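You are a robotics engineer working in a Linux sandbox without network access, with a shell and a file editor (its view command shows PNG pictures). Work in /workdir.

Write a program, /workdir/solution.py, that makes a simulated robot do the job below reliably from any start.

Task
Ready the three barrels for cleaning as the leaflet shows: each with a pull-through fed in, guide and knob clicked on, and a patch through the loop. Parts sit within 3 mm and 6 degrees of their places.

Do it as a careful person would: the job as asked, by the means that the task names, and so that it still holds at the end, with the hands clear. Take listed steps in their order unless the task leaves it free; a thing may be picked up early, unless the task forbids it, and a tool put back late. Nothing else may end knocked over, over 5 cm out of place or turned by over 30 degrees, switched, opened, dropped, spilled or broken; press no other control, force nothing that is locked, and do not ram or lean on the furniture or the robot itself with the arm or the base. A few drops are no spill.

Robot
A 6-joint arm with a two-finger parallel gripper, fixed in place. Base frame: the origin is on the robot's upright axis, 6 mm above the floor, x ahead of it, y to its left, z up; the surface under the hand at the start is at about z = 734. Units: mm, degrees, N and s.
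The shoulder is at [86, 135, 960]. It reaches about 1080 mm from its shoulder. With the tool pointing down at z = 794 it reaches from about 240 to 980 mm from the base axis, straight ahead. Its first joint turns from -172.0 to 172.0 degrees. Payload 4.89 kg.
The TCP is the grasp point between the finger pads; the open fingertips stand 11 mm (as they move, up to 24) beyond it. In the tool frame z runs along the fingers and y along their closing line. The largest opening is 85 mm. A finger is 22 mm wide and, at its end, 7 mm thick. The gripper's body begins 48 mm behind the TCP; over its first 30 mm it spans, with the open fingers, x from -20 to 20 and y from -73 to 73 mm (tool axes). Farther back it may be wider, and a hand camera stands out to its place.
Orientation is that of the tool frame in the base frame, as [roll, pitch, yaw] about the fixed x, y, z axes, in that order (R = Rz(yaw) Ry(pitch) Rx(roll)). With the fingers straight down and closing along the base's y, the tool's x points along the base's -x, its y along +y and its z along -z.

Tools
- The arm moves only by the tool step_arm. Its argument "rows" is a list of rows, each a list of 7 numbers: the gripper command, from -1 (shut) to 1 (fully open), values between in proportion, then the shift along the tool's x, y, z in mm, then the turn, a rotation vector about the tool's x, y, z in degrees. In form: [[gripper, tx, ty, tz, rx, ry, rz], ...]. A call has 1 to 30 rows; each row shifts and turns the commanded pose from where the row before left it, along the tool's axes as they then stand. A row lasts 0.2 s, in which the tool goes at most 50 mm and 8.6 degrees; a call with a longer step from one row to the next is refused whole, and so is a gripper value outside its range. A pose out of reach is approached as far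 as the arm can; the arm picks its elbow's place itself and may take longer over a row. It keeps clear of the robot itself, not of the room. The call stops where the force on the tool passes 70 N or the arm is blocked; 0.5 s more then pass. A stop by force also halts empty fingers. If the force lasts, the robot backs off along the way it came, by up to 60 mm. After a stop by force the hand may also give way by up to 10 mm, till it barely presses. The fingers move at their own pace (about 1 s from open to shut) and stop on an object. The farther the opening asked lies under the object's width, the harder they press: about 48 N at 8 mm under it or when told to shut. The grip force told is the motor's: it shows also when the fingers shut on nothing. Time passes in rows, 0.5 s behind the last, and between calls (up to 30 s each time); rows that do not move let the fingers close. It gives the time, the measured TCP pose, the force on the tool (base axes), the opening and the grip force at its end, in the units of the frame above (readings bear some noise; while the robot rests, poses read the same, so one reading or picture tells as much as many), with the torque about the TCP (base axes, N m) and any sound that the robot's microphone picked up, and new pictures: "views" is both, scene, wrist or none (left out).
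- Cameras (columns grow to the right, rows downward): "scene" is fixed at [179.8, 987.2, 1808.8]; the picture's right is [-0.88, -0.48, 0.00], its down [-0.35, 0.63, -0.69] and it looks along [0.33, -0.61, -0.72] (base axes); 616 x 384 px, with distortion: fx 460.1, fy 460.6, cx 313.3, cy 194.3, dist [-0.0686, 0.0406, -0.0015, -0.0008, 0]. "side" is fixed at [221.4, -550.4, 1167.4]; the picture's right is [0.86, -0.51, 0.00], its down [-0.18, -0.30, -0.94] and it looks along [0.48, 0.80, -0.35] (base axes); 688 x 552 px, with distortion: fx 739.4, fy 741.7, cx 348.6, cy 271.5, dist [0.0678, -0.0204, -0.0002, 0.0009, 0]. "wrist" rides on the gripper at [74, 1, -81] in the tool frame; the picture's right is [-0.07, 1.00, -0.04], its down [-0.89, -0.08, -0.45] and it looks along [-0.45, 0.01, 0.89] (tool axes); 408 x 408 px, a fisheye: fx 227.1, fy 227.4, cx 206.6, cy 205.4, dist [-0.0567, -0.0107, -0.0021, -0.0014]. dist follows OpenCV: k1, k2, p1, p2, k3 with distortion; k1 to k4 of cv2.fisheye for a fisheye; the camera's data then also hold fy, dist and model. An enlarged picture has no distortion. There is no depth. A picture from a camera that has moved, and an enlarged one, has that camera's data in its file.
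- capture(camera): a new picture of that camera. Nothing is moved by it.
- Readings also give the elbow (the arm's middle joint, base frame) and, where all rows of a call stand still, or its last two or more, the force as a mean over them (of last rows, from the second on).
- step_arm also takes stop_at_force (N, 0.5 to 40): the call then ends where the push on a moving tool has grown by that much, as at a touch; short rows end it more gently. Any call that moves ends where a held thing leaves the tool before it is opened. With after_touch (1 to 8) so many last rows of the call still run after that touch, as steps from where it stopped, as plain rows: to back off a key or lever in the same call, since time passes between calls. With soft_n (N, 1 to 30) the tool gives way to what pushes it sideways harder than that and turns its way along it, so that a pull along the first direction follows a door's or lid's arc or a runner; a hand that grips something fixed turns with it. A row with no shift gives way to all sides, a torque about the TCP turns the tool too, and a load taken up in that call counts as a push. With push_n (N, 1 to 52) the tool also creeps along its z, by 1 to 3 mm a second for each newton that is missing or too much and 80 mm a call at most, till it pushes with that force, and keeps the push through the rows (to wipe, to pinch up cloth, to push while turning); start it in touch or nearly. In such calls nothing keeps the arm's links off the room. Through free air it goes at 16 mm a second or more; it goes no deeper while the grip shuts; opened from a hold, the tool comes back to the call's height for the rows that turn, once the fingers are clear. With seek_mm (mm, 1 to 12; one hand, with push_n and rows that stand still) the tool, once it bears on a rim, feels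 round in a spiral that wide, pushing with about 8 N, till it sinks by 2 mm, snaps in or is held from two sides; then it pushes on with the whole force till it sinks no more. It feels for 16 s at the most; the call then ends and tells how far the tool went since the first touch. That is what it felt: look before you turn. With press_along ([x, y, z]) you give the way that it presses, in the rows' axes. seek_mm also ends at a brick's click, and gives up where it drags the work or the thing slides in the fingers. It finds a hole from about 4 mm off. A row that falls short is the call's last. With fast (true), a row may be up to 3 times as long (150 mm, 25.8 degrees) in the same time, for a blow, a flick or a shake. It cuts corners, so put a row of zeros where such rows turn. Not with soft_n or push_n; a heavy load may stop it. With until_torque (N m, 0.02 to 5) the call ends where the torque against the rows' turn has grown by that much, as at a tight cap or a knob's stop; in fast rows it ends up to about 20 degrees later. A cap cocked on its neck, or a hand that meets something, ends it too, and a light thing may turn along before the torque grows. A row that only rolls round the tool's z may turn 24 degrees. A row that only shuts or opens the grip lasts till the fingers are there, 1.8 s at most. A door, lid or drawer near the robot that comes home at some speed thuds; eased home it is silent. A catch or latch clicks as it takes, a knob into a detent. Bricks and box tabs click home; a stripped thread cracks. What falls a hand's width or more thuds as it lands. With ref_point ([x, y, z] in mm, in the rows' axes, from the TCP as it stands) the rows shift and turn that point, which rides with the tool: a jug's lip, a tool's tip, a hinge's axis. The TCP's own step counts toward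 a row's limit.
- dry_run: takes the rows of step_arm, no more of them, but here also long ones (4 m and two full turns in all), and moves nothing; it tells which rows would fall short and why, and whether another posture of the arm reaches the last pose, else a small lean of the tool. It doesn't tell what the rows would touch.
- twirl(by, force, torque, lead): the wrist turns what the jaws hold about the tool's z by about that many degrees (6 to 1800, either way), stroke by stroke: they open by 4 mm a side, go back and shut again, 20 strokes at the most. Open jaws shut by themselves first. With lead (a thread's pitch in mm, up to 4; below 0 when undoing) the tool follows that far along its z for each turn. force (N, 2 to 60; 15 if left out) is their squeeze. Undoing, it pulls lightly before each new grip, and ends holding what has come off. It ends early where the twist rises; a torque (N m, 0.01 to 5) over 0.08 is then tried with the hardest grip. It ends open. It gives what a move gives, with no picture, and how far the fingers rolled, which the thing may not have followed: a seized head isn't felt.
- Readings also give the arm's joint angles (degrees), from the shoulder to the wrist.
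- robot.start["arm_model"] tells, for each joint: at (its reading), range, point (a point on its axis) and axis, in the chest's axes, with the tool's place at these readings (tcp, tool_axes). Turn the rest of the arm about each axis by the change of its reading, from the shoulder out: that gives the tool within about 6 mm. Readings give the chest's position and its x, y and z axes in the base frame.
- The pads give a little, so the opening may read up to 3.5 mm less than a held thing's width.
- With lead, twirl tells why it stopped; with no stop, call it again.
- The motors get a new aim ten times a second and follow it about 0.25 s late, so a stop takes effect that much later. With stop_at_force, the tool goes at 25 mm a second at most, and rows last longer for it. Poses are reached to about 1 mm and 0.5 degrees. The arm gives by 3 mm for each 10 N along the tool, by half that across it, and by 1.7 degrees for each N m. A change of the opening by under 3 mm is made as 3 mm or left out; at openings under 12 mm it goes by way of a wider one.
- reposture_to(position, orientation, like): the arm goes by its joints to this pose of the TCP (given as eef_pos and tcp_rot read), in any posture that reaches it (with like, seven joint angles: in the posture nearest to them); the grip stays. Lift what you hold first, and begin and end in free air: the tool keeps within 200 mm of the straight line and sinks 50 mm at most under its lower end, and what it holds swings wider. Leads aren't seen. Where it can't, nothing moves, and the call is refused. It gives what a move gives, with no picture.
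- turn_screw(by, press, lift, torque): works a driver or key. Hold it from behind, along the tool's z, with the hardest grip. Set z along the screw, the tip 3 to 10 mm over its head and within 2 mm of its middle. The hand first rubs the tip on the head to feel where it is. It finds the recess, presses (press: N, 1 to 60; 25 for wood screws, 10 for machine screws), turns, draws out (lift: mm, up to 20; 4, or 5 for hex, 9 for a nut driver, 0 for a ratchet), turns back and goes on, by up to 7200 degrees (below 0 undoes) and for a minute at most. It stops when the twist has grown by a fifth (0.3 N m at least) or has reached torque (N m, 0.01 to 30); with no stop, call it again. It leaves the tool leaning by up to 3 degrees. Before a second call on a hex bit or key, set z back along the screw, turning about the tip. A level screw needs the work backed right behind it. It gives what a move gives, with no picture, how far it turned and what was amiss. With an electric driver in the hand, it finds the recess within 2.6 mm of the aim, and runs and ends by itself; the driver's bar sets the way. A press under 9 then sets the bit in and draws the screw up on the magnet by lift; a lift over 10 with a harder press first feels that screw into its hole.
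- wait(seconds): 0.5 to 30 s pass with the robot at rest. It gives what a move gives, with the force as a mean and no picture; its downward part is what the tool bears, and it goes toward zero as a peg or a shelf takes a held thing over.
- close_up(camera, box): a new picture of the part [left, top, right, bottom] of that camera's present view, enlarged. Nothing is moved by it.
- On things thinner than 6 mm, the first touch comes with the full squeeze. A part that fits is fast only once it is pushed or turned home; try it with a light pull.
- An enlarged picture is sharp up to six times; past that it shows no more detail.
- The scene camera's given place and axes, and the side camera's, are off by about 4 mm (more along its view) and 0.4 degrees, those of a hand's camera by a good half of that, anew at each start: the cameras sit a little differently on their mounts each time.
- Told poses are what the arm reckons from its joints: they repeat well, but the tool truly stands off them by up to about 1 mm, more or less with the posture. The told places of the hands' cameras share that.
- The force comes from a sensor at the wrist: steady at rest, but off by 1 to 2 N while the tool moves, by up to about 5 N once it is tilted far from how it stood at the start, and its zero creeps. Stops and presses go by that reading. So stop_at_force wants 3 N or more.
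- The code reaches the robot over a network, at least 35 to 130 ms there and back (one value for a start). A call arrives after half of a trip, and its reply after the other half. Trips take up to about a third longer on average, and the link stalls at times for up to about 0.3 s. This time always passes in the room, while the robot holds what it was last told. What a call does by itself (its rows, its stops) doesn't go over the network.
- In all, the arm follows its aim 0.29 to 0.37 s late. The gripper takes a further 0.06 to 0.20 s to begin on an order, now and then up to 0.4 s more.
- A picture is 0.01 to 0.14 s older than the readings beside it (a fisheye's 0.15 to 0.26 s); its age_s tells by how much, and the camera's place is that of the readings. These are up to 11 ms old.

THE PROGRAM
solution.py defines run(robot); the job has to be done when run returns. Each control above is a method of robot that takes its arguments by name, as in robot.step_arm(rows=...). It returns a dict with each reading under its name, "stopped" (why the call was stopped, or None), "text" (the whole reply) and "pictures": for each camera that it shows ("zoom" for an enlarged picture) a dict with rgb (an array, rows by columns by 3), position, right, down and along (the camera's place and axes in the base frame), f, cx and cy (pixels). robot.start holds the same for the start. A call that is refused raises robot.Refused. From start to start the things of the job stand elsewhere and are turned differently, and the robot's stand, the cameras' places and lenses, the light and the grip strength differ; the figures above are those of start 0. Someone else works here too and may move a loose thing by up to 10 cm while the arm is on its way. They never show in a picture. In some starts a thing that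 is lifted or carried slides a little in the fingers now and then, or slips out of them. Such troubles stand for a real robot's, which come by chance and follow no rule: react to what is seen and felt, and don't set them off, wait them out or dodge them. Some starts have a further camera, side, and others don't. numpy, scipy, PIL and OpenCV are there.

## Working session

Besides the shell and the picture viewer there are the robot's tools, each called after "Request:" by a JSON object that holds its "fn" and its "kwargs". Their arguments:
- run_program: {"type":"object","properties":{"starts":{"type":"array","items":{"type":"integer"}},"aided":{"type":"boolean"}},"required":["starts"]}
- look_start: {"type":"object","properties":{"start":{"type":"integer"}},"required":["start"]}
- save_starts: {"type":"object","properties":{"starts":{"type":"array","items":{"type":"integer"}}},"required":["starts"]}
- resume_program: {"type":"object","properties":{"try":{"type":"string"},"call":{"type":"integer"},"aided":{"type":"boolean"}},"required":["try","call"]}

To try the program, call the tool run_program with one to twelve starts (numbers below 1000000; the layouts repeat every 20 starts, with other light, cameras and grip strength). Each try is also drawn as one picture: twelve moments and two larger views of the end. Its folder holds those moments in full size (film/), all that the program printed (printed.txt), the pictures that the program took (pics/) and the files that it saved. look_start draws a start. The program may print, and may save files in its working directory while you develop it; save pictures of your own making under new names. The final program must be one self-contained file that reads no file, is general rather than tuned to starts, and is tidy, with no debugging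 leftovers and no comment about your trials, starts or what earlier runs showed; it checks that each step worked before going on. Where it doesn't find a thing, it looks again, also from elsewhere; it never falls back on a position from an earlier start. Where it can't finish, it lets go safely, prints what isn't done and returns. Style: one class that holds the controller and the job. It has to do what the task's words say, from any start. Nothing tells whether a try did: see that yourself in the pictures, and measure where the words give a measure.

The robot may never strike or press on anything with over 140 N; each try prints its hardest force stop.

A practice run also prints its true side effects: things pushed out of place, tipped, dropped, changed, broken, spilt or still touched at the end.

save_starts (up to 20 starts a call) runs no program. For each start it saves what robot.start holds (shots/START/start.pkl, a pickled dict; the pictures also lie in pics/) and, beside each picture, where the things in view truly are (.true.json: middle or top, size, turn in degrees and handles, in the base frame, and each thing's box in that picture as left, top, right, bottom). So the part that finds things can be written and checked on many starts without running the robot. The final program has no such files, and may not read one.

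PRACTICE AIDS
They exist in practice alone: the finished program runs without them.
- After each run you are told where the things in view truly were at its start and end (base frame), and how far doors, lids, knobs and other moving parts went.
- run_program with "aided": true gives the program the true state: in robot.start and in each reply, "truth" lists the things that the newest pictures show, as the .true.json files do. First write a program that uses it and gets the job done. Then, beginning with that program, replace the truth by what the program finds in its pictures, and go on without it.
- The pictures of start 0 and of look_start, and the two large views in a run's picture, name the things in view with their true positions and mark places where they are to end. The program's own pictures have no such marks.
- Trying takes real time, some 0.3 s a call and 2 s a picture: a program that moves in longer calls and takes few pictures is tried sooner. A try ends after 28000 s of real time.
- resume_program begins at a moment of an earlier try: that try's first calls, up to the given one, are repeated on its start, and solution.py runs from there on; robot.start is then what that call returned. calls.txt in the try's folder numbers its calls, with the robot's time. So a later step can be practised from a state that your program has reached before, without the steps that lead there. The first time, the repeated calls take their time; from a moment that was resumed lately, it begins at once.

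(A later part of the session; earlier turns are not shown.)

Request:
{"fn": "run_program", "kwargs": {"starts": [82,86,87,88,89,90,91,92], "aided": true}}

```text
start 82: the program ran to its end; ended at 1830 s after 1057 calls; force stops 0; side effects: none; picture: runs/057_start82/film.png
truly, at the start (base frame, mm): cleaning stand middle [841.0, 234.0, 756.0], turned -91.0 degrees; pistol barrel middle [811.0, 560.0, 755.0], turned -92.0 degrees; pull-through middle [663.0, 246.0, 756.0], turned -179.0 degrees; rolled patch middle [708.0, -11.0, 767.0], turned -132.0 degrees; pistol barrel middle [872.0, 544.0, 755.0], turned -88.0 degrees; pull-through middle [696.0, 247.0, 756.0], turned 1.0 degrees; rolled patch middle [709.0, -35.0, 767.0], turned 89.0 degrees; pistol barrel middle [923.0, 557.0, 755.0], turned -92.0 degrees; pull-through middle [729.0, 247.0, 756.0], turned 1.0 degrees; rolled patch middle [726.0, -96.0, 767.0], turned -158.0 degrees; bore guide middle [659.0, 584.0, 749.0], turned -168.0 degrees; pull knob middle [798.0, -38.0, 752.0], turned 18.0 degrees; bore guide middle [670.0, 529.0, 749.0], turned -168.0 degrees; pull knob middle [855.0, -29.0, 752.0], turned 100.0 degrees; bore guide middle [681.0, 474.0, 749.0], turned -168.0 degrees; pull knob middle [912.0, -21.0, 752.0], turned 100.0 degrees
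truly, at the end (base frame, mm): cleaning stand middle [841.0, 234.0, 756.0], turned -91.0 degrees; pistol barrel middle [785.0, 254.0, 773.0], turned -91.0 degrees; pull-through middle [897.0, 224.0, 777.0], turned 178.0 degrees; rolled patch middle [894.0, 75.0, 779.0], turned -134.0 degrees; pistol barrel middle [897.0, 252.0, 773.0], turned -91.0 degrees; pull-through middle [841.0, 225.0, 777.0], turned 0.0 degrees; rolled patch middle [838.0, 77.0, 779.0], turned 88.0 degrees; pistol barrel middle [841.0, 252.0, 773.0], turned -91.0 degrees; pull-through middle [785.0, 227.0, 777.0], turned -1.0 degrees; rolled patch middle [781.0, 78.0, 779.0], turned -154.0 degrees; bore guide middle [783.0, 145.0, 779.0], turned 179.0 degrees; pull knob middle [901.0, 390.0, 777.0], turned 17.0 degrees; bore guide middle [839.0, 143.0, 779.0], turned -75.0 degrees; pull knob middle [844.0, 392.0, 777.0], turned 108.0 degrees; bore guide middle [894.0, 143.0, 779.0], turned -103.0 degrees; pull knob middle [789.0, 394.0, 777.0], turned 164.0 degrees
calls 1057 pics 410 real 2674 cpu 572

start 86: the program ran to its end; ended at 4668 s after 1872 calls; force stops 0; side effects: pt cable board tipped; pt cable board on the floor; pt cable0 on the floor; pt cable1 on the floor; pt cable2 on the floor; picture: runs/057_start86/film.png
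truly, at the start (base frame, mm): cleaning stand middle [841.0, 208.0, 757.0], turned -92.0 degrees; pistol barrel middle [739.0, 524.0, 756.0], turned -87.0 degrees; pull-through middle [654.0, 209.0, 756.0], turned 3.0 degrees; rolled patch middle [695.0, -40.0, 768.0], turned -76.0 degrees; pistol barrel middle [794.0, 527.0, 756.0], turned -87.0 degrees; pull-through middle [685.0, 211.0, 756.0], turned 3.0 degrees; rolled patch middle [712.0, -111.0, 768.0], turned 2.0 degrees; pistol barrel middle [849.0, 530.0, 756.0], turned -87.0 degrees; pull-through middle [717.0, 213.0, 756.0], turned 3.0 degrees; rolled patch middle [724.0, -159.0, 768.0], turned -23.0 degrees; bore guide middle [615.0, 558.0, 751.0], turned -175.0 degrees; pull knob middle [836.0, -28.0, 751.0], turned -79.0 degrees; bore guide middle [621.0, 509.0, 751.0], turned -173.0 degrees; pull knob middle [892.0, -16.0, 751.0], turned -79.0 degrees; bore guide middle [627.0, 459.0, 751.0], turned -172.0 degrees; pull knob middle [949.0, -4.0, 751.0], turned -79.0 degrees
truly, at the end (base frame, mm): cleaning stand middle [841.0, 208.0, 757.0], turned -92.0 degrees; pistol barrel middle [898.0, 225.0, 774.0], turned -92.0 degrees; pull-through middle [340.0, 176.0, -6.0], turned -102.0 degrees; rolled patch middle [695.0, -40.0, 768.0], turned -76.0 degrees; pistol barrel middle [842.0, 227.0, 774.0], turned -92.0 degrees; pull-through middle [301.0, 184.0, -2.0], turned -100.0 degrees; rolled patch middle [712.0, -111.0, 768.0], turned 2.0 degrees; pistol barrel middle [787.0, 229.0, 774.0], turned -92.0 degrees; pull-through middle [290.0, 210.0, -6.0], turned 76.0 degrees; rolled patch middle [724.0, -159.0, 768.0], turned -23.0 degrees; bore guide middle [783.0, 123.0, 780.0], turned 179.0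 degrees; pull knob middle [836.0, -28.0, 751.0], turned -79.0 degrees; bore guide middle [838.0, 120.0, 780.0], turned -35.0 degrees; pull knob middle [892.0, -16.0, 751.0], turned -79.0 degrees; bore guide middle [893.0, 118.0, 780.0], turned -32.0 degrees; pull knob middle [949.0, -4.0, 751.0], turned -79.0 degrees
Not done: pull-through in 3 of the 3 lanes.
Not done: knob in 3 of the 3 lanes.
Not done: patch in 3 of the 3 lanes.
calls 1872 pics 1026 real 11423 cpu 7407

start 87: the program ran to its end; ended at 1184 s after 793 calls; force stops 0; side effects: none; picture: runs/057_start87/film.png
truly, at the start (base frame, mm): cleaning stand middle [792.0, 200.0, 767.0], turned -98.0 degrees; pistol barrel middle [693.0, 515.0, 766.0], turned -101.0 degrees; pull-through middle [570.0, 216.0, 766.0], turned 173.0 degrees; rolled patch middle [569.0, -43.0, 777.0], turned 18.0 degrees; pistol barrel middle [743.0, 505.0, 766.0], turned -101.0 degrees; pull-through middle [599.0, 212.0, 766.0], turned 173.0 degrees; rolled patch middle [551.0, -58.0, 777.0], turned -71.0 degrees; pistol barrel middle [793.0, 495.0, 766.0], turned -101.0 degrees; pull-through middle [629.0, 209.0, 766.0], turned -7.0 degrees; rolled patch middle [549.0, -98.0, 777.0], turned 18.0 degrees; bore guide middle [734.0, -80.0, 761.0], turned -87.0 degrees; pull knob middle [610.0, 576.0, 762.0], turned 180.0 degrees; bore guide middle [788.0, -77.0, 761.0], turned -87.0 degrees; pull knob middle [611.0, 519.0, 763.0], turned 72.0 degrees; bore guide middle [842.0, -74.0, 761.0], turned -87.0 degrees; pull knob middle [612.0, 462.0, 762.0], turned 180.0 degrees
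truly, at the end (base frame, mm): cleaning stand middle [791.0, 200.0, 767.0], turned -98.0 degrees; pistol barrel middle [845.0, 210.0, 782.0], turned -98.0 degrees; pull-through middle [842.0, 186.0, 786.0], turned 171.0 degrees; rolled patch middle [569.0, -43.0, 777.0], turned 18.0 degrees; pistol barrel middle [786.0, 300.0, 763.0], turned -21.0 degrees; pull-through middle [790.0, 192.0, 786.0], turned 172.0 degrees; rolled patch middle [821.0, 50.0, 788.0], turned -71.0 degrees; pistol barrel middle [794.0, 217.0, 782.0], turned -98.0 degrees; pull-through middle [629.0, 208.0, 766.0], turned -7.0 degrees; rolled patch middle [771.0, 58.0, 788.0], turned 18.0 degrees; bore guide middle [831.0, 111.0, 788.0], turned -9.0 degrees; pull knob middle [609.0, 576.0, 763.0], turned 176.0 degrees; bore guide middle [780.0, 119.0, 788.0], turned -144.0 degrees; pull knob middle [811.0, 343.0, 785.0], turned 127.0 degrees; bore guide middle [842.0, -74.0, 761.0], turned 3.0 degrees; pull knob middle [864.0, 337.0, 785.0], turned 128.0 degrees
Not done: barrel in 1 of the 3 lanes.
Not done: guide in 1 of the 3 lanes.
Not done: pull-through in 1 of the 3 lanes.
Not done: knob in 1 of the 3 lanes.
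Not done: patch in 1 of the 3 lanes.
calls 793 pics 318 real 1470 cpu 144

start 88: the program ran to its end; ended at 1419 s after 938 calls; force stops 0; side effects: none; picture: runs/057_start88/film.png
truly, at the start (base frame, mm): cleaning stand middle [837.0, 244.0, 769.0], turned -86.0 degrees; pistol barrel middle [794.0, 541.0, 767.0], turned -93.0 degrees; pull-through middle [645.0, 253.0, 768.0], turned -174.0 degrees; rolled patch middle [792.0, -31.0, 778.0], turned 31.0 degrees; pistol barrel middle [844.0, 538.0, 767.0], turned -93.0 degrees; pull-through middle [675.0, 256.0, 768.0], turned 6.0 degrees; rolled patch middle [739.0, -58.0, 778.0], turned 137.0 degrees; pistol barrel middle [894.0, 535.0, 767.0], turned -93.0 degrees; pull-through middle [704.0, 259.0, 768.0], turned 6.0 degrees; rolled patch middle [746.0, -88.0, 778.0], turned 83.0 degrees; bore guide middle [859.0, 4.0, 763.0], turned -96.0 degrees; pull knob middle [641.0, 576.0, 764.0], turned -167.0 degrees; bore guide middle [916.0, 23.0, 763.0], turned -95.0 degrees; pull knob middle [653.0, 519.0, 764.0], turned -162.0 degrees; bore guide middle [968.0, -7.0, 763.0], turned 24.0 degrees; pull knob middle [669.0, 450.0, 764.0], turned -167.0 degrees
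truly, at the end (base frame, mm): cleaning stand middle [837.0, 244.0, 769.0], turned -86.0 degrees; pistol barrel middle [885.0, 265.0, 784.0], turned -86.0 degrees; pull-through middle [888.0, 240.0, 787.0], turned -176.0 degrees; rolled patch middle [897.0, 108.0, 789.0], turned -1.0 degrees; pistol barrel middle [836.0, 261.0, 784.0], turned -86.0 degrees; pull-through middle [838.0, 238.0, 787.0], turned 5.0 degrees; rolled patch middle [847.0, 105.0, 789.0], turned 152.0 degrees; pistol barrel middle [786.0, 257.0, 784.0], turned -86.0 degrees; pull-through middle [788.0, 233.0, 787.0], turned 5.0 degrees; rolled patch middle [798.0, 101.0, 789.0], turned 78.0 degrees; bore guide middle [892.0, 168.0, 789.0], turned -9.0 degrees; pull knob middle [777.0, 381.0, 787.0], turned 35.0 degrees; bore guide middle [843.0, 164.0, 789.0], turned -78.0 degrees; pull knob middle [828.0, 386.0, 787.0], turned 112.0 degrees; bore guide middle [793.0, 160.0, 789.0], turned 1.0 degrees; pull knob middle [877.0, 388.0, 787.0], turned 35.0 degrees
calls 938 pics 363 real 2046 cpu 295

start 89: the program ran to its end; ended at 1531 s after 1003 calls; force stops 0; side effects: none; picture: runs/057_start89/film.png
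truly, at the start (base frame, mm): cleaning stand middle [847.0, 223.0, 769.0], turned -84.0 degrees; pistol barrel middle [772.0, 581.0, 768.0], turned -80.0 degrees; pull-through middle [670.0, 235.0, 768.0], turned -180.0 degrees; rolled patch middle [736.0, 39.0, 778.0], turned 114.0 degrees; pistol barrel middle [820.0, 589.0, 768.0], turned -80.0 degrees; pull-through middle [699.0, 235.0, 768.0], turned 0.0 degrees; rolled patch middle [726.0, 16.0, 778.0], turned -121.0 degrees; pistol barrel middle [869.0, 598.0, 768.0], turned -80.0 degrees; pull-through middle [728.0, 235.0, 768.0], turned 0.0 degrees; rolled patch middle [709.0, -19.0, 778.0], turned 80.0 degrees; bore guide middle [816.0, -22.0, 763.0], turned -86.0 degrees; pull knob middle [687.0, 563.0, 765.0], turned -2.0 degrees; bore guide middle [871.0, -8.0, 763.0], turned -82.0 degrees; pull knob middle [684.0, 503.0, 765.0], turned -2.0 degrees; bore guide middle [926.0, 0.0, 763.0], turned -82.0 degrees; pull knob middle [682.0, 442.0, 765.0], turned -2.0 degrees
truly, at the end (base frame, mm): cleaning stand middle [847.0, 223.0, 769.0], turned -84.0 degrees; pistol barrel middle [894.0, 244.0, 784.0], turned -84.0 degrees; pull-through middle [897.0, 219.0, 787.0], turned 7.0 degrees; rolled patch middle [812.0, 80.0, 789.0], turned 114.0 degrees; pistol barrel middle [846.0, 239.0, 784.0], turned -84.0 degrees; pull-through middle [848.0, 215.0, 787.0], turned 7.0 degrees; rolled patch middle [861.0, 85.0, 789.0], turned -123.0 degrees; pistol barrel middle [796.0, 233.0, 784.0], turned -84.0 degrees; pull-through middle [799.0, 209.0, 787.0], turned 6.0 degrees; rolled patch middle [910.0, 91.0, 789.0], turned 81.0 degrees; bore guide middle [905.0, 148.0, 789.0], turned 6.0 degrees; pull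 knob middle [785.0, 356.0, 787.0], turned 151.0 degrees; bore guide middle [856.0, 143.0, 789.0], turned -54.0 degrees; pull knob middle [832.0, 362.0, 787.0], turned 45.0 degrees; bore guide middle [806.0, 138.0, 789.0], turned -11.0 degrees; pull knob middle [880.0, 365.0, 787.0], turned 7.0 degrees
calls 1003 pics 375 real 1817 cpu 163

start 90: the program ran to its end; ended at 1576 s after 1060 calls; force stops 0; side effects: none; picture: runs/057_start90/film.png
truly, at the start (base frame, mm): cleaning stand middle [834.0, 283.0, 766.0], turned -78.0 degrees; pistol barrel middle [732.0, 543.0, 765.0], turned -71.0 degrees; pull-through middle [661.0, 241.0, 765.0], turned -163.0 degrees; rolled patch middle [701.0, -14.0, 775.0], turned 15.0 degrees; pistol barrel middle [778.0, 560.0, 765.0], turned -71.0 degrees; pull-through middle [689.0, 250.0, 765.0], turned 17.0 degrees; rolled patch middle [721.0, -51.0, 775.0], turned 141.0 degrees; pistol barrel middle [824.0, 576.0, 765.0], turned -71.0 degrees; pull-through middle [716.0, 258.0, 765.0], turned 17.0 degrees; rolled patch middle [722.0, -84.0, 775.0], turned 119.0 degrees; bore guide middle [874.0, 22.0, 762.0], turned -97.0 degrees; pull knob middle [650.0, 651.0, 762.0], turned -19.0 degrees; bore guide middle [927.0, 16.0, 762.0], turned -97.0 degrees; pull knob middle [631.0, 594.0, 762.0], turned -19.0 degrees; bore guide middle [980.0, 10.0, 762.0], turned -97.0 degrees; pull knob middle [612.0, 537.0, 762.0], turned -19.0 degrees
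truly, at the end (base frame, mm): cleaning stand middle [834.0, 283.0, 766.0], turned -78.0 degrees; pistol barrel middle [877.0, 310.0, 781.0], turned -78.0 degrees; pull-through middle [882.0, 287.0, 784.0], turned -168.0 degrees; rolled patch middle [910.0, 160.0, 786.0], turned -148.0 degrees; pistol barrel middle [831.0, 299.0, 781.0], turned -78.0 degrees; pull-through middle [836.0, 277.0, 784.0], turned 13.0 degrees; rolled patch middle [863.0, 150.0, 786.0], turned 140.0 degrees; pistol barrel middle [783.0, 289.0, 781.0], turned -77.0 degrees; pull-through middle [788.0, 265.0, 784.0], turned 13.0 degrees; rolled patch middle [816.0, 140.0, 786.0], turned 117.0 degrees; bore guide middle [898.0, 218.0, 786.0], turned -71.0 degrees; pull knob middle [756.0, 406.0, 784.0], turned 167.0 degrees; bore guide middle [850.0, 207.0, 786.0], turned -53.0 degrees; pull knob middle [806.0, 418.0, 784.0], turned 34.0 degrees; bore guide middle [804.0, 197.0, 786.0], turned -42.0 degrees; pull knob middle [851.0, 427.0, 784.0], turned 31.0 degrees
calls 1060 pics 390 real 1557 cpu 156

start 91: the program ran to its end; ended at 2698 s after 1407 calls; force stops 0; side effects: pt knob2 on the floor; pt cable2 was dropped, not set down; picture: runs/057_start91/film.png
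truly, at the start (base frame, mm): cleaning stand middle [806.0, 86.0, 759.0], turned -87.0 degrees; pistol barrel middle [780.0, 438.0, 758.0], turned -95.0 degrees; pull-through middle [612.0, 111.0, 759.0], turned -5.0 degrees; rolled patch middle [642.0, -135.0, 769.0], turned 179.0 degrees; pistol barrel middle [831.0, 446.0, 758.0], turned -94.0 degrees; pull-through middle [639.0, 108.0, 759.0], turned 175.0 degrees; rolled patch middle [686.0, -185.0, 769.0], turned -37.0 degrees; pistol barrel middle [879.0, 443.0, 758.0], turned -94.0 degrees; pull-through middle [667.0, 106.0, 759.0], turned -5.0 degrees; rolled patch middle [704.0, -215.0, 769.0], turned -151.0 degrees; bore guide middle [753.0, -171.0, 755.0], turned -117.0 degrees; pull knob middle [655.0, 503.0, 755.0], turned 175.0 degrees; bore guide middle [803.0, -162.0, 755.0], turned -80.0 degrees; pull knob middle [651.0, 453.0, 755.0], turned 173.0 degrees; bore guide middle [852.0, -153.0, 755.0], turned -170.0 degrees; pull knob middle [642.0, 388.0, 755.0], turned 173.0 degrees
truly, at the end (base frame, mm): cleaning stand middle [806.0, 86.0, 759.0], turned -87.0 degrees; pistol barrel middle [854.0, 105.0, 774.0], turned -87.0 degrees; pull-through middle [855.0, 81.0, 778.0], turned 3.0 degrees; rolled patch middle [861.0, -47.0, 779.0], turned -180.0 degrees; pistol barrel middle [805.0, 102.0, 774.0], turned -87.0 degrees; pull-through middle [807.0, 78.0, 778.0], turned -178.0 degrees; rolled patch middle [814.0, -50.0, 779.0], turned -36.0 degrees; pistol barrel middle [757.0, 99.0, 774.0], turned -87.0 degrees; pull-through middle [773.0, -89.0, 749.0], turned -6.0 degrees; rolled patch middle [704.0, -215.0, 769.0], turned -151.0 degrees; bore guide middle [858.0, 11.0, 779.0],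 turned -52.0 degrees; pull knob middle [800.0, 222.0, 777.0], turned 110.0 degrees; bore guide middle [810.0, 8.0, 779.0], turned -1.0 degrees; pull knob middle [848.0, 224.0, 777.0], turned 96.0 degrees; bore guide middle [762.0, 6.0, 779.0], turned -177.0 degrees; pull knob middle [127.0, 588.0, 7.0], turned -140.0 degrees
Not done: pull-through in 1 of the 3 lanes.
Not done: knob in 1 of the 3 lanes.
Not done: patch in 1 of the 3 lanes.
calls 1407 pics 637 real 6191 cpu 3080

start 92: the program ran to its end; ended at 3016 s after 1561 calls; force stops 1, the hardest at 92 N; side effects: none; picture: runs/057_start92/film.png
truly, at the start (base frame, mm): cleaning stand middle [690.0, 241.0, 770.0], turned -91.0 degrees; pistol barrel middle [618.0, 516.0, 769.0], turned -85.0 degrees; pull-through middle [513.0, 247.0, 769.0], turned -171.0 degrees; rolled patch middle [559.0, -25.0, 780.0], turned 80.0 degrees; pistol barrel middle [667.0, 520.0, 769.0], turned -85.0 degrees; pull-through middle [542.0, 251.0, 769.0], turned 9.0 degrees; rolled patch middle [571.0, -61.0, 780.0], turned -138.0 degrees; pistol barrel middle [716.0, 524.0, 769.0], turned -85.0 degrees; pull-through middle [570.0, 255.0, 769.0], turned 9.0 degrees; rolled patch middle [568.0, -104.0, 780.0], turned -105.0 degrees; bore guide middle [635.0, 34.0, 766.0], turned 73.0 degrees; pull knob middle [480.0, 606.0, 765.0], turned 20.0 degrees; bore guide middle [687.0, 28.0, 766.0], turned 74.0 degrees; pull knob middle [502.0, 547.0, 765.0], turned 20.0 degrees; bore guide middle [739.0, 23.0, 766.0], turned 74.0 degrees; pull knob middle [523.0, 488.0, 765.0], turned 20.0 degrees
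truly, at the end (base frame, mm): cleaning stand middle [690.0, 258.0, 770.0], turned -88.0 degrees; pistol barrel middle [739.0, 275.0, 785.0], turned -89.0 degrees; pull-through middle [740.0, 252.0, 789.0], turned -179.0 degrees; rolled patch middle [743.0, 121.0, 790.0], turned 84.0 degrees; pistol barrel middle [689.0, 274.0, 785.0], turned -89.0 degrees; pull-through middle [690.0, 250.0, 789.0], turned 2.0 degrees; rolled patch middle [694.0, 120.0, 790.0], turned -135.0 degrees; pistol barrel middle [641.0, 272.0, 785.0], turned -89.0 degrees; pull-through middle [641.0, 248.0, 789.0], turned 2.0 degrees; rolled patch middle [645.0, 118.0, 790.0], turned -106.0 degrees; bore guide middle [741.0, 179.0, 790.0], turned -178.0 degrees; pull knob middle [638.0, 395.0, 788.0], turned 76.0 degrees; bore guide middle [691.0, 178.0, 790.0], turned -96.0 degrees; pull knob middle [687.0, 397.0, 788.0], turned 55.0 degrees; bore guide middle [643.0, 176.0, 790.0], turned -40.0 degrees; pull knob middle [736.0, 398.0, 788.0], turned 62.0 degrees
calls 1561 pics 661 real 5698 cpu 2215
```

```bash
cd /workdir && ls && wc -l src/* && grep -n DEV src/* && cat mk.sh && cat mis.sh && cat lg.sh
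```

```text
__pycache__
base.py
cal.pkl
calib.py
det.py
dev.py
dims.py
e.py
e1.py
ed.py
hang.sh
lg.sh
mis.sh
mk.sh
mont.py
off.py
pics
runs
shots
slips.py
solution.py
src
src_046_backup
src_051_backup
start0
stress.py
t.py
t1.py
t10.py
t2.py
t3.py
t4.py
t5.py
t6.py
t7.py
t8.py
t9.py
t9a.py
t9b.py
tools.py
v
x.py
x0.npy
  226 src/a_geom.py
  141 src/b_vision.py
  166 src/c_search.py
   88 src/d_arm.py
 1007 src/e_job.py
 1628 total
src/e_job.py:328:                DEV.cands.append(parts)
src/e_job.py:444:        DEV.neck = view, apply(muzzle, (-neck, 0, -1)), brass
src/e_job.py:904:            DEV.rev.append((seen.match, norm((seen.pose - part.pose)[:3, 3])))
#!/bin/bash
cd /workdir; if [ "$1" = clean ]; then cat src/[a-e]_*.py > solution.py; else cat src/[a-e]_*.py dev.py "$@" > solution.py; fi; python3 -m py_compile solution.py && wc -l solution.py
for d in "$@"; do echo -n "## ${d##*/} $(tail -1 $d/log.txt | awk '{print $1}')"; grep -E "MISHAP|Trace|Error" $d/log.txt | awk '{ $2=""; $3=""; print }' | sed 's/stopped in row [0-9]*: the held thing left.*/SLIP/; s/INJECTED/INJ/; s/the //g' | cut -c1-60 | awk '{k=$0; sub(/^[0-9]+ +/,"",k); if (k==p) {printf "+"} else printf " | %s %s",$1,k; p=k}' | cut -c1-700; echo; done
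awk -v a=$2 -v b=$3 '$1>=a && $1<=b' runs/$1/log.txt | grep -v "lane True" | grep -v ===== | awk '{$2=""; print}' | cut -c1-${4:-135}; echo
```

```bash
cd /workdir && ls runs | tail -30 && bash mis.sh runs/057* | cut -c1-220 | head -150
```

```text
050_start109
050_start110
051_start102
051_start109
051_start110
051_start111
052_start110
053_start113
053_start114
053_start115
053_start116
053_start117
053_start118
053_start119
053_start120
053_start121
053_start123
053_start124
053_start125
054_start121
055_start121
056_start121
057_start82
057_start86
057_start87
057_start88
057_start89
057_start90
057_start91
057_start92
## 057_start82 1054 | 45 SLIP | 67 INJ barrel+ | 397 INJ guide | 484 pull-through does not go into bore | 956 SLIP | 979 INJ patch+

## 057_start86 1869 | 47 INJ barrel+ | 295 SLIP | 372 INJ guide | 647 no pull-through is to be seen+ | 836 fingers met something on their way | 984 no pull-through is to be seen++++++

## 057_start87 790 | 87 INJ barrel+ | 126 barrel cannot be turned up++++++++++++++ | 311 INJ guide+ | 511 pull-through does not go into bore

## 057_start88 935 | 86 INJ barrel+ | 269 INJ guide | 513 INJ patch+

## 057_start89 1000 | 47 INJ barrel+ | 173 SLIP | 238 INJ guide+ | 551 pull-through does not go into bore+ | 624 INJ pull-through

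## 057_start90 1057 | 47 INJ barrel+ | 547 INJ knob | 767 INJ patch+ | 908 patch is not in fingers as it should be

## 057_start91 1404 | 50 SLIP | 77 barrel cannot be put in place as it is held | 81 INJ barrel | 161 SLIP | 188 barrel cannot be put in place as it is held | 192 INJ barrel | 415 INJ guide | 477 pull-through has slid in 

## 057_start92 1558 | 49 INJ barrel+ | 308 INJ guide+ | 392 stopped in row 14: force on tool passed its limit at 9 | 411 guide met something on way down+ | 585 guide does not click on | 1118 no pull-through is to be seen
```

```bash
cd /workdir && cat src/a_geom.py src/b_vision.py
```

```text
"""Ready three barrels for cleaning: barrels, guides, pull-throughs, knobs, patches, in the leaflet's order.

Poses are 4x4 matrices in the base frame (mm). Every part has its axis along its own x. Shapes are given at
their nominal size; the kit's true scale is measured on the stand. Things are found by colour and outline in the
wrist camera's pictures, and then placed exactly by fitting the edges of their shapes.
"""
from collections import Counter
from functools import cache
from itertools import cycle, product
from types import SimpleNamespace as Record

import cv2
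import numpy as np
from scipy.spatial.transform import Rotation

X, Y, Z = np.eye(3)
inv, norm = np.linalg.inv, np.linalg.norm


# ---------------------------------------------------------------- poses

def pose(position=(0, 0, 0), axes=np.eye(3)):
    result = np.eye(4)
    result[:3, :3], result[:3, 3] = axes, position
    return result


def turn(vector):
    """The rotation matrix of a rotation vector in degrees."""
    return Rotation.from_rotvec(vector, degrees=True).as_matrix()


def turn_vector(axes):
    return Rotation.from_matrix(axes).as_rotvec(degrees=True)


def apply(frame, points):
    return np.asarray(points, float) @ frame[:3, :3].T + frame[:3, 3]


def shifted(frame, by):
    return pose(frame[:3, 3] + by, frame[:3, :3])


def swung(frame, vector, pivot):
    """The frame, turned about a point."""
    rotation = turn(vector)
    return pose(pivot + rotation @ (frame[:3, 3] - pivot), rotation @ frame[:3, :3])


def unit(v):
    return v / np.maximum(norm(v, axis=-1, keepdims=True), 1e-9)


def heading(degrees):
    return turn(Z * degrees)[:, 0]


def heading_of(v):
    return np.degrees(np.arctan2(v[1], v[0]))


def angle(a, b):
    return np.degrees(np.arctan2(norm(np.cross(a, b)), np.dot(a, b)))


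def axes_along(x, up=Z):
    """Axes with the given x, whose z is as near to up as it can be."""
    x = unit(np.asarray(x, float))
    y = np.cross(up, x)
    y = unit(y if norm(y) > 1e-3 else np.cross(X, x))
    return np.column_stack([x, y, np.cross(x, y)])


# ---------------------------------------------------------------- shapes

def box(low, high, frame=np.eye(4)):
    low, high = np.minimum(low, high), np.maximum(low, high)
    return Record(frame=frame @ pose((low + high) / 2), half=(high - low) / 2, outer=None)


def turned(outer, inner=None, frame=np.eye(4)):
    """A solid of revolution about x, from (x, radius) points of its outside and of its hole."""
    return Record(frame=frame, outer=np.array(outer, float), inner=None if inner is None else np.array(inner, float))


def wire(a, b, radius):
    a, b = np.array(a, float), np.array(b, float)
    return turned([(0, radius), (norm(b - a), radius)], frame=pose(a, axes_along(b - a)))


def distance_to(solids, points):
    """About how far the points are outside the solids; below zero inside."""
    nearest = np.full(points.shape[:-1], np.inf)
    for solid in solids:
        local = (points - solid.frame[:3, 3]) @ solid.frame[:3, :3]
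        if solid.outer is None:
            gap = (np.abs(local) - solid.half).max(-1)
        else:
            x, radius = local[..., 0], np.hypot(local[..., 1], local[..., 2])
            ends = np.maximum(solid.outer[0, 0] - x, x - solid.outer[-1, 0])
            gap = np.maximum(radius - np.interp(x, *solid.outer.T), ends)
            if solid.inner is not None:
                gap = np.maximum(gap, np.interp(x, *solid.inner.T, left=-99, right=-99) - radius)
        nearest = np.minimum(nearest, gap)
    return nearest


def edges_of(solid, spacing):
    """Rows of point, tangent and signed radius. A radius marks the outline of a cylinder about that point."""
    def spread(low, high, least=3, most=24):
        count = int(np.clip((high - low) / spacing, least, most))
        return low + (np.arange(count) + 0.5) * (high - low) / count

    rows = []
    if solid.outer is None:
        for k, along in enumerate((X, Y, Z)):
            for signs in ((0, 1, 1), (0, 1, -1), (0, -1, 1), (0, -1, -1)):
                corner = solid.half * np.roll(signs, k)
                rows += [[*(corner + t * along), *along, 0] for t in spread(-solid.half[k], solid.half[k])]
    else:
        for (x0, r0), (x1, r1) in zip(solid.outer, solid.outer[1:]):
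            if r0 == r1:
                rows += [[x, 0, 0, *X, r] for x in spread(x0, x1) for r in (r0, -r0)]
        for x, r in [*solid.outer, *([] if solid.inner is None else solid.inner)]:
            if r > 1.5:
                for a in spread(0, 2 * np.pi * r, 16, 48) / r:
                    rows.append([x, r * np.cos(a), r * np.sin(a), 0, -np.sin(a), np.cos(a), 0])
    rows = np.array(rows)
    return np.column_stack([apply(solid.frame, rows[:, :3]), rows[:, 3:6] @ solid.frame[:3, :3].T, rows[:, 6]])


def shape(solids, spacing=1.5):
    edges = np.vstack([edges_of(solid, spacing) for solid in solids])
    return Record(solids=solids, edges=edges, low=edges[:, :3].min(0) - 1, high=edges[:, :3].max(0) + 1)


LANES = (52.9, 0, -52.9)
PLATE_TOP = 12
MUZZLE_X, FORK_X, POCKET_X, BREECH_X, FUNNEL_X, CUP_X = -117.1, -86, 46.5, 82.9, 100.7, 149.5
TIP_X, NECK_X, CRIMP_X, LOOP_X, END_X = -138, -118, 118, 138, 173.2
KNOB_HALF, KNOB_DEPTH = 16.5, 14
UPRIGHT = axes_along(Z)
LOOP = [(138, 0.8), (150, 7.2), (160, 9.6), (168, 7.6), (172.4, 2.6)]
LOOP = [(x, y, 0) for x, y in LOOP] + [(x, -y, 0) for x, y in LOOP[::-1]]
POCKETS = [box((POCKET_X - 20.1, y - 14, PLATE_TOP), (POCKET_X + 20.1, y + 14, 36.1)) for y in LANES]
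FORKS = [box((FORK_X - 7.2, y - 12.8, PLATE_TOP), (FORK_X + 7.2, y + 12.8, 48.9)) for y in LANES]
CUPS = [turned([(PLATE_TOP, 9.1), (32.7, 9.1)], [(30.6, 5.4), (32.7, 7.4)], pose((CUP_X, y, 0), UPRIGHT)) for y in LANES]
FERRULE, CRIMP = turned([(-138, 1), (-137, 2), (-118, 2)]), turned([(118, 2.25), (138, 2.25)])
SHAPES = {
    'stand': shape([box((-173, -73, 0), (173, 73, PLATE_TOP)), *POCKETS, *FORKS, *CUPS], 3),
    'barrel': shape([turned([(-100, 7), (100, 7)]), box((47.3, -10.2, -20), (79.9, 10.2, 10.1))]),
    'guide': shape([turned([(-14.4, 11.25), (14.4, 11.25)],
                           [(-14.4, 8.75), (-12.85, 7.2), (-3.4, 7.2), (-3.3, 3), (14.4, 9.4)])]),
    'pull-through': shape([FERRULE, wire(-118 * X, -94 * X, 1.5), wire(-94 * X, 118 * X, 1.5), CRIMP,
                           *[wire(a, b, 0.8) for a, b in zip(LOOP, LOOP[1:])]]),
    'knob': shape([turned([(-16.3, 8.1), (-13.25, 11.2), (16.3, 11.2)], [(13.15, 2.2), (16.3, 5.4)])]),
    'patch': shape([turned([(-25.8, 4.47), (25.8, 4.47)])]),
}


def thing(kind, where, scale=1, form=None):
    """A shape at a pose. Its name stays with every changed copy of it.

    A loose part also bears the line of sight on which it was found, whether that sighting was a sure one, its rank in
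    the order of picking, and the spots at which the fingertips have failed to get it.
    """
    return Record(name=object(), kind=kind, shape=form or SHAPES[kind], pose=where, scale=scale,
                  sight=Z, sure=True, rank=0, bad_spots=())


def changed(record, **fields):
    return Record(**{**vars(record), **fields})


def cropped(part, keep):
    """The part with only those of its edges that are marked."""
    return changed(part, shape=changed(part.shape, edges=part.shape.edges[keep]))


def frame_of(part):
    return part.pose @ np.diag([part.scale] * 3 + [1])


def clearance(things, points, limit=30):
    """How far each point is from the nearest of the things, up to the limit."""
    nearest = np.full(points.shape[:-1], float(limit))
    for other in things:
        local = apply(inv(frame_of(other)), points)
        near = ((local > other.shape.low - limit) & (local < other.shape.high + limit)).all(-1)
        if near.any():
            nearest[near] = np.minimum(nearest[near], distance_to(other.shape.solids, local[near]) * other.scale)
    return nearest


def fingertip(opening):
    """How far the fingertips stand beyond the TCP; the fingers swing on links."""
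    return -32.95 + np.sqrt(57.15 ** 2 - (opening / 2 - 4.9) ** 2)


@cache
def hand_shape(opening):
    """The camera and the two fingers with their links."""
    tip, half = fingertip(opening), opening / 2
    solids = [box((58, -25, -122), (108, 25, -78))]
    for s in (1, -1):
        solids += [box((-11, s * half, tip - 37.5), (11, s * (half + 7.5), tip)),
                   box((-8, s * (half + 7), tip - 45), (8, s * (half + 15), tip - 5)),
                   box((-18, s * half, -78), (18, s * (half + 16), tip - 39)),
                   box((-14, s * half, -100), (14, s * (half * 0.2 + 65), tip - 47))]
    return shape(solids, 4)


def hand(tool, opening):
    return thing('hand', tool, form=hand_shape(round(opening)))


def fingertips(tool, opening):
    return apply(tool, [(0, s * (opening / 2 + 4), fingertip(opening)) for s in (1, -1)])


def pads(tool, opening):
    """The bright sides of the finger pads, as a mark by which the camera sees where the tool is."""
    tip, half = fingertip(opening), opening / 2
    sides = [box((10.99, s * (half + 1.55), tip - 35.8), (11, s * (half + 6.7), tip - 2)) for s in (1, -1)]
    return thing('pads', tool, form=shape(sides, 2))


# ---------------------------------------------------------------- pictures

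def camera_of(picture):
    axes = np.column_stack([picture['right'], picture['down'], picture['along']])
    return pose(picture['position'], Rotation.from_matrix(axes).as_matrix())


def view_of(picture, camera, blockers):
    """A pinhole picture with its camera's pose and the things that may stand in its way."""
    tone = np.log(cv2.GaussianBlur(picture['rgb'].astype(np.float32), (0, 0), 0.8) + 50)
    streaks = cv2.blur(tone, (1, 7))
    grain = max(np.percentile(norm(streaks[:, 2:] - streaks[:, :-2], axis=2), 35), 0.005)
    return Record(tone=tone, grain=grain, camera=camera, f=picture['f'],
                  centre=np.array([picture['cx'], picture['cy']]), blockers=blockers)


def project(view, points):
    local = apply(inv(view.camera), points)
    return view.centre + view.f * local[..., :2] / np.maximum(local[..., 2:], 1)


def within(view, pixels, margin=4):
    return ((pixels > margin) & (pixels < np.array(view.tone.shape[1::-1]) - 1 - margin)).all(-1)


def sample(image, pixels):
    pixels = pixels.astype(np.float32)
    return cv2.remap(image, pixels[..., 0], pixels[..., 1], cv2.INTER_LINEAR, borderMode=cv2.BORDER_REPLICATE)


def hidden(view, points, things):
    shares = np.concatenate([np.geomspace(0.003, 0.1, 14), np.arange(0.12, 0.8, 0.02)])
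    rays = points[:, None] + (view.camera[:3, 3] - points)[:, None] * shares[:, None]
    return clearance(things, rays, 0).min(1) < -0.12


def visible_edges(part, view):
    """The points and tangents, in the shape's own frame, of the edges that the view shows."""
    frame = frame_of(part)
    points, tangents, radii = np.split(part.shape.edges, [3, 6], axis=1)
    to_eye = apply(inv(frame), view.camera[:3, 3]) - points
    to_eye -= tangents * (to_eye * tangents).sum(1, keepdims=True)
    sine = np.minimum(np.abs(radii) / np.maximum(norm(to_eye, axis=1, keepdims=True), 1e-6), 1)
    points = points + unit(np.cross(tangents, to_eye)) * radii * np.sqrt(1 - sine ** 2)
    points = points + unit(to_eye) * np.abs(radii) * sine
    seen = within(view, project(view, apply(frame, points))) & (sine[:, 0] < 0.9)
    blockers = [part] + [other for other in view.blockers if other.name is not part.name]
    seen[seen] = ~hidden(view, apply(frame, points[seen]), blockers)
    return points[seen], tangents[seen]


def outline_shift(part, moved, view):
    """By how many pixels the part's edges lie elsewhere in the view once it has moved."""
    points, tangents = visible_edges(part, view)
    here, ahead, there = (project(view, apply(frame_of(which), points + by * tangents))
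                          for which, by in ((part, 0), (part, 0.1), (moved, 0)))
    return np.percentile(np.abs(((there - here) * unit(ahead - here)[:, ::-1]) @ (1, -1)), 95)


def edge_peaks(view, pixels, normals, reach):
    """The offsets and strengths (0 to 1) of the colour steps that lie along each normal."""
    offsets = np.arange(-reach - 4, reach + 5)
    line = pixels[:, None] + offsets[:, None] * normals[:, None]
    aside = normals[:, None, ::-1] * (1, -1)
    tone = np.mean([sample(view.tone, line + k * aside) for k in (-3, -1.5, 0, 1.5, 3)], axis=0)
    step = norm(tone[:, 2:] - tone[:, :-2], axis=2)
    before, here, after = step[:, 2:-4], step[:, 3:-3], step[:, 4:-2]
    rise = np.maximum(here - np.minimum(step[:, :-6], step[:, 6:]), 0)
    strength = np.where((here >= before) & (here > after), rise ** 2 / (rise ** 2 + (4 * view.grain) ** 2), 0)
    offsets = offsets[4:-4] + 0.5 * (after - before) / np.maximum(2 * here - before - after, 1e-6) * (strength > 0)
    return offsets, strength


def fit(sightings, spread):
    """The parameters that lay the shapes' edges best on the pictures, and the share of edges then matched.

    sightings(parameters) gives pairs of a thing and a view of it; spread is each parameter's likely size.
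    A random search that narrows step by step finds the basin, and least squares finish.
    """
    spread = np.array(spread, float)
    best, chance = np.zeros(len(spread)), np.random.default_rng(0)

    def pixels_at(scaled, along=0.0):
        return [project(view, apply(frame_of(part), points + along * tangents))
                for (part, view), (points, tangents) in zip(sightings(scaled * spread), edges)]

    for width in (1, 0.3, 0):
        pairs = sightings(best * spread)
        edges = [visible_edges(part, view) for part, view in pairs]
        pixels = pixels_at(best)
        if sum(map(len, pixels)) < 10:
            return best * spread, 0.0
        normals = [unit(ahead - here)[:, ::-1] * (1, -1) for here, ahead in zip(pixels, pixels_at(best, 0.1))]
        slopes = np.column_stack([((np.vstack(pixels_at(best + nudge)) - np.vstack(pixels)) * np.vstack(normals)).sum(1)
                                  for nudge in np.eye(len(spread)) * 0.01]) / 0.01
        sway = norm(slopes, axis=1)
        reach = int(np.clip(2.5 * width * sway.max(), 6, 90))
        peaks = [edge_peaks(view, here, normal, reach)
                 for (_, view), here, normal in zip(pairs, pixels, normals) if len(here)]
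        offsets, strength = (np.vstack(column) for column in zip(*peaks))
        rows, steps = np.arange(len(slopes)), np.zeros((1, len(spread)))
        for jitter in width * 0.55 ** np.arange(6 if width else 0):
            blur = np.clip(0.2 * jitter * sway, 1.3, 10)[:, None]
            table = np.pad(strength, ((0, 0), (25, 25)))
            table = np.max([np.roll(table, k, 1) * np.exp(-0.5 * (k / blur) ** 2)
                            for k in range(-int(2.4 * blur.max()), int(2.4 * blur.max()) + 1)], axis=0)
            steps = np.vstack([steps, chance.choice(steps, 1500) + jitter * chance.normal(size=(1500, len(spread)))])
            cells = np.clip(np.rint(steps @ slopes.T).astype(int) + reach + 25, 0, table.shape[1] - 1)
            merit = table[rows, cells].mean(1) - 0.003 * ((best + steps) ** 2).sum(1)
            steps = steps[np.argsort(-merit)[:40]]
        step = steps[0]
        for blur in (2, 1.5, 1.2, 1.2, 1.2):
            misses = offsets - (slopes @ step)[:, None]
            weights = strength * np.exp(-0.5 * (misses / blur) ** 2)
            weighted = slopes.T * weights.sum(1) * 0.3
            pull = slopes.T @ (weights * misses).sum(1) * 0.3 - (best + step)
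            step = step + np.linalg.solve(weighted @ slopes + np.eye(len(spread)), pull)
        best = best + step
    return best * spread, weights.max(1).mean()


def wobbled(views, by, correction=np.eye(4)):
    """The views with their cameras corrected and each turned a little, as their told poses bear noise."""
    return [changed(view, camera=view.camera @ correction @ pose(axes=turn([*wobble, 0])))
            for view, wobble in zip(views, np.reshape(by, (-1, 2)))]


def fitted(part, views, shift, swing, growth=0, wobble=0.06):
    """The part where the views show it, given its likely errors along and about its own axes and in its scale."""
    def moved(by):
        return changed(part, pose=part.pose @ pose(by[:3], turn(by[3:6])), scale=part.scale + by[6])

    by, match = fit(lambda by: [(moved(by), view) for view in wobbled(views, by[7:])],
                    [*np.ones(3) * shift, *np.ones(3) * swing, growth, *[wobble] * 2 * len(views)])
    return changed(moved(by), match=match)


def best_fit(guesses, views, *doubt):
    return max((fitted(guess, views, *doubt) for guess in guesses), key=lambda part: part.match)
```

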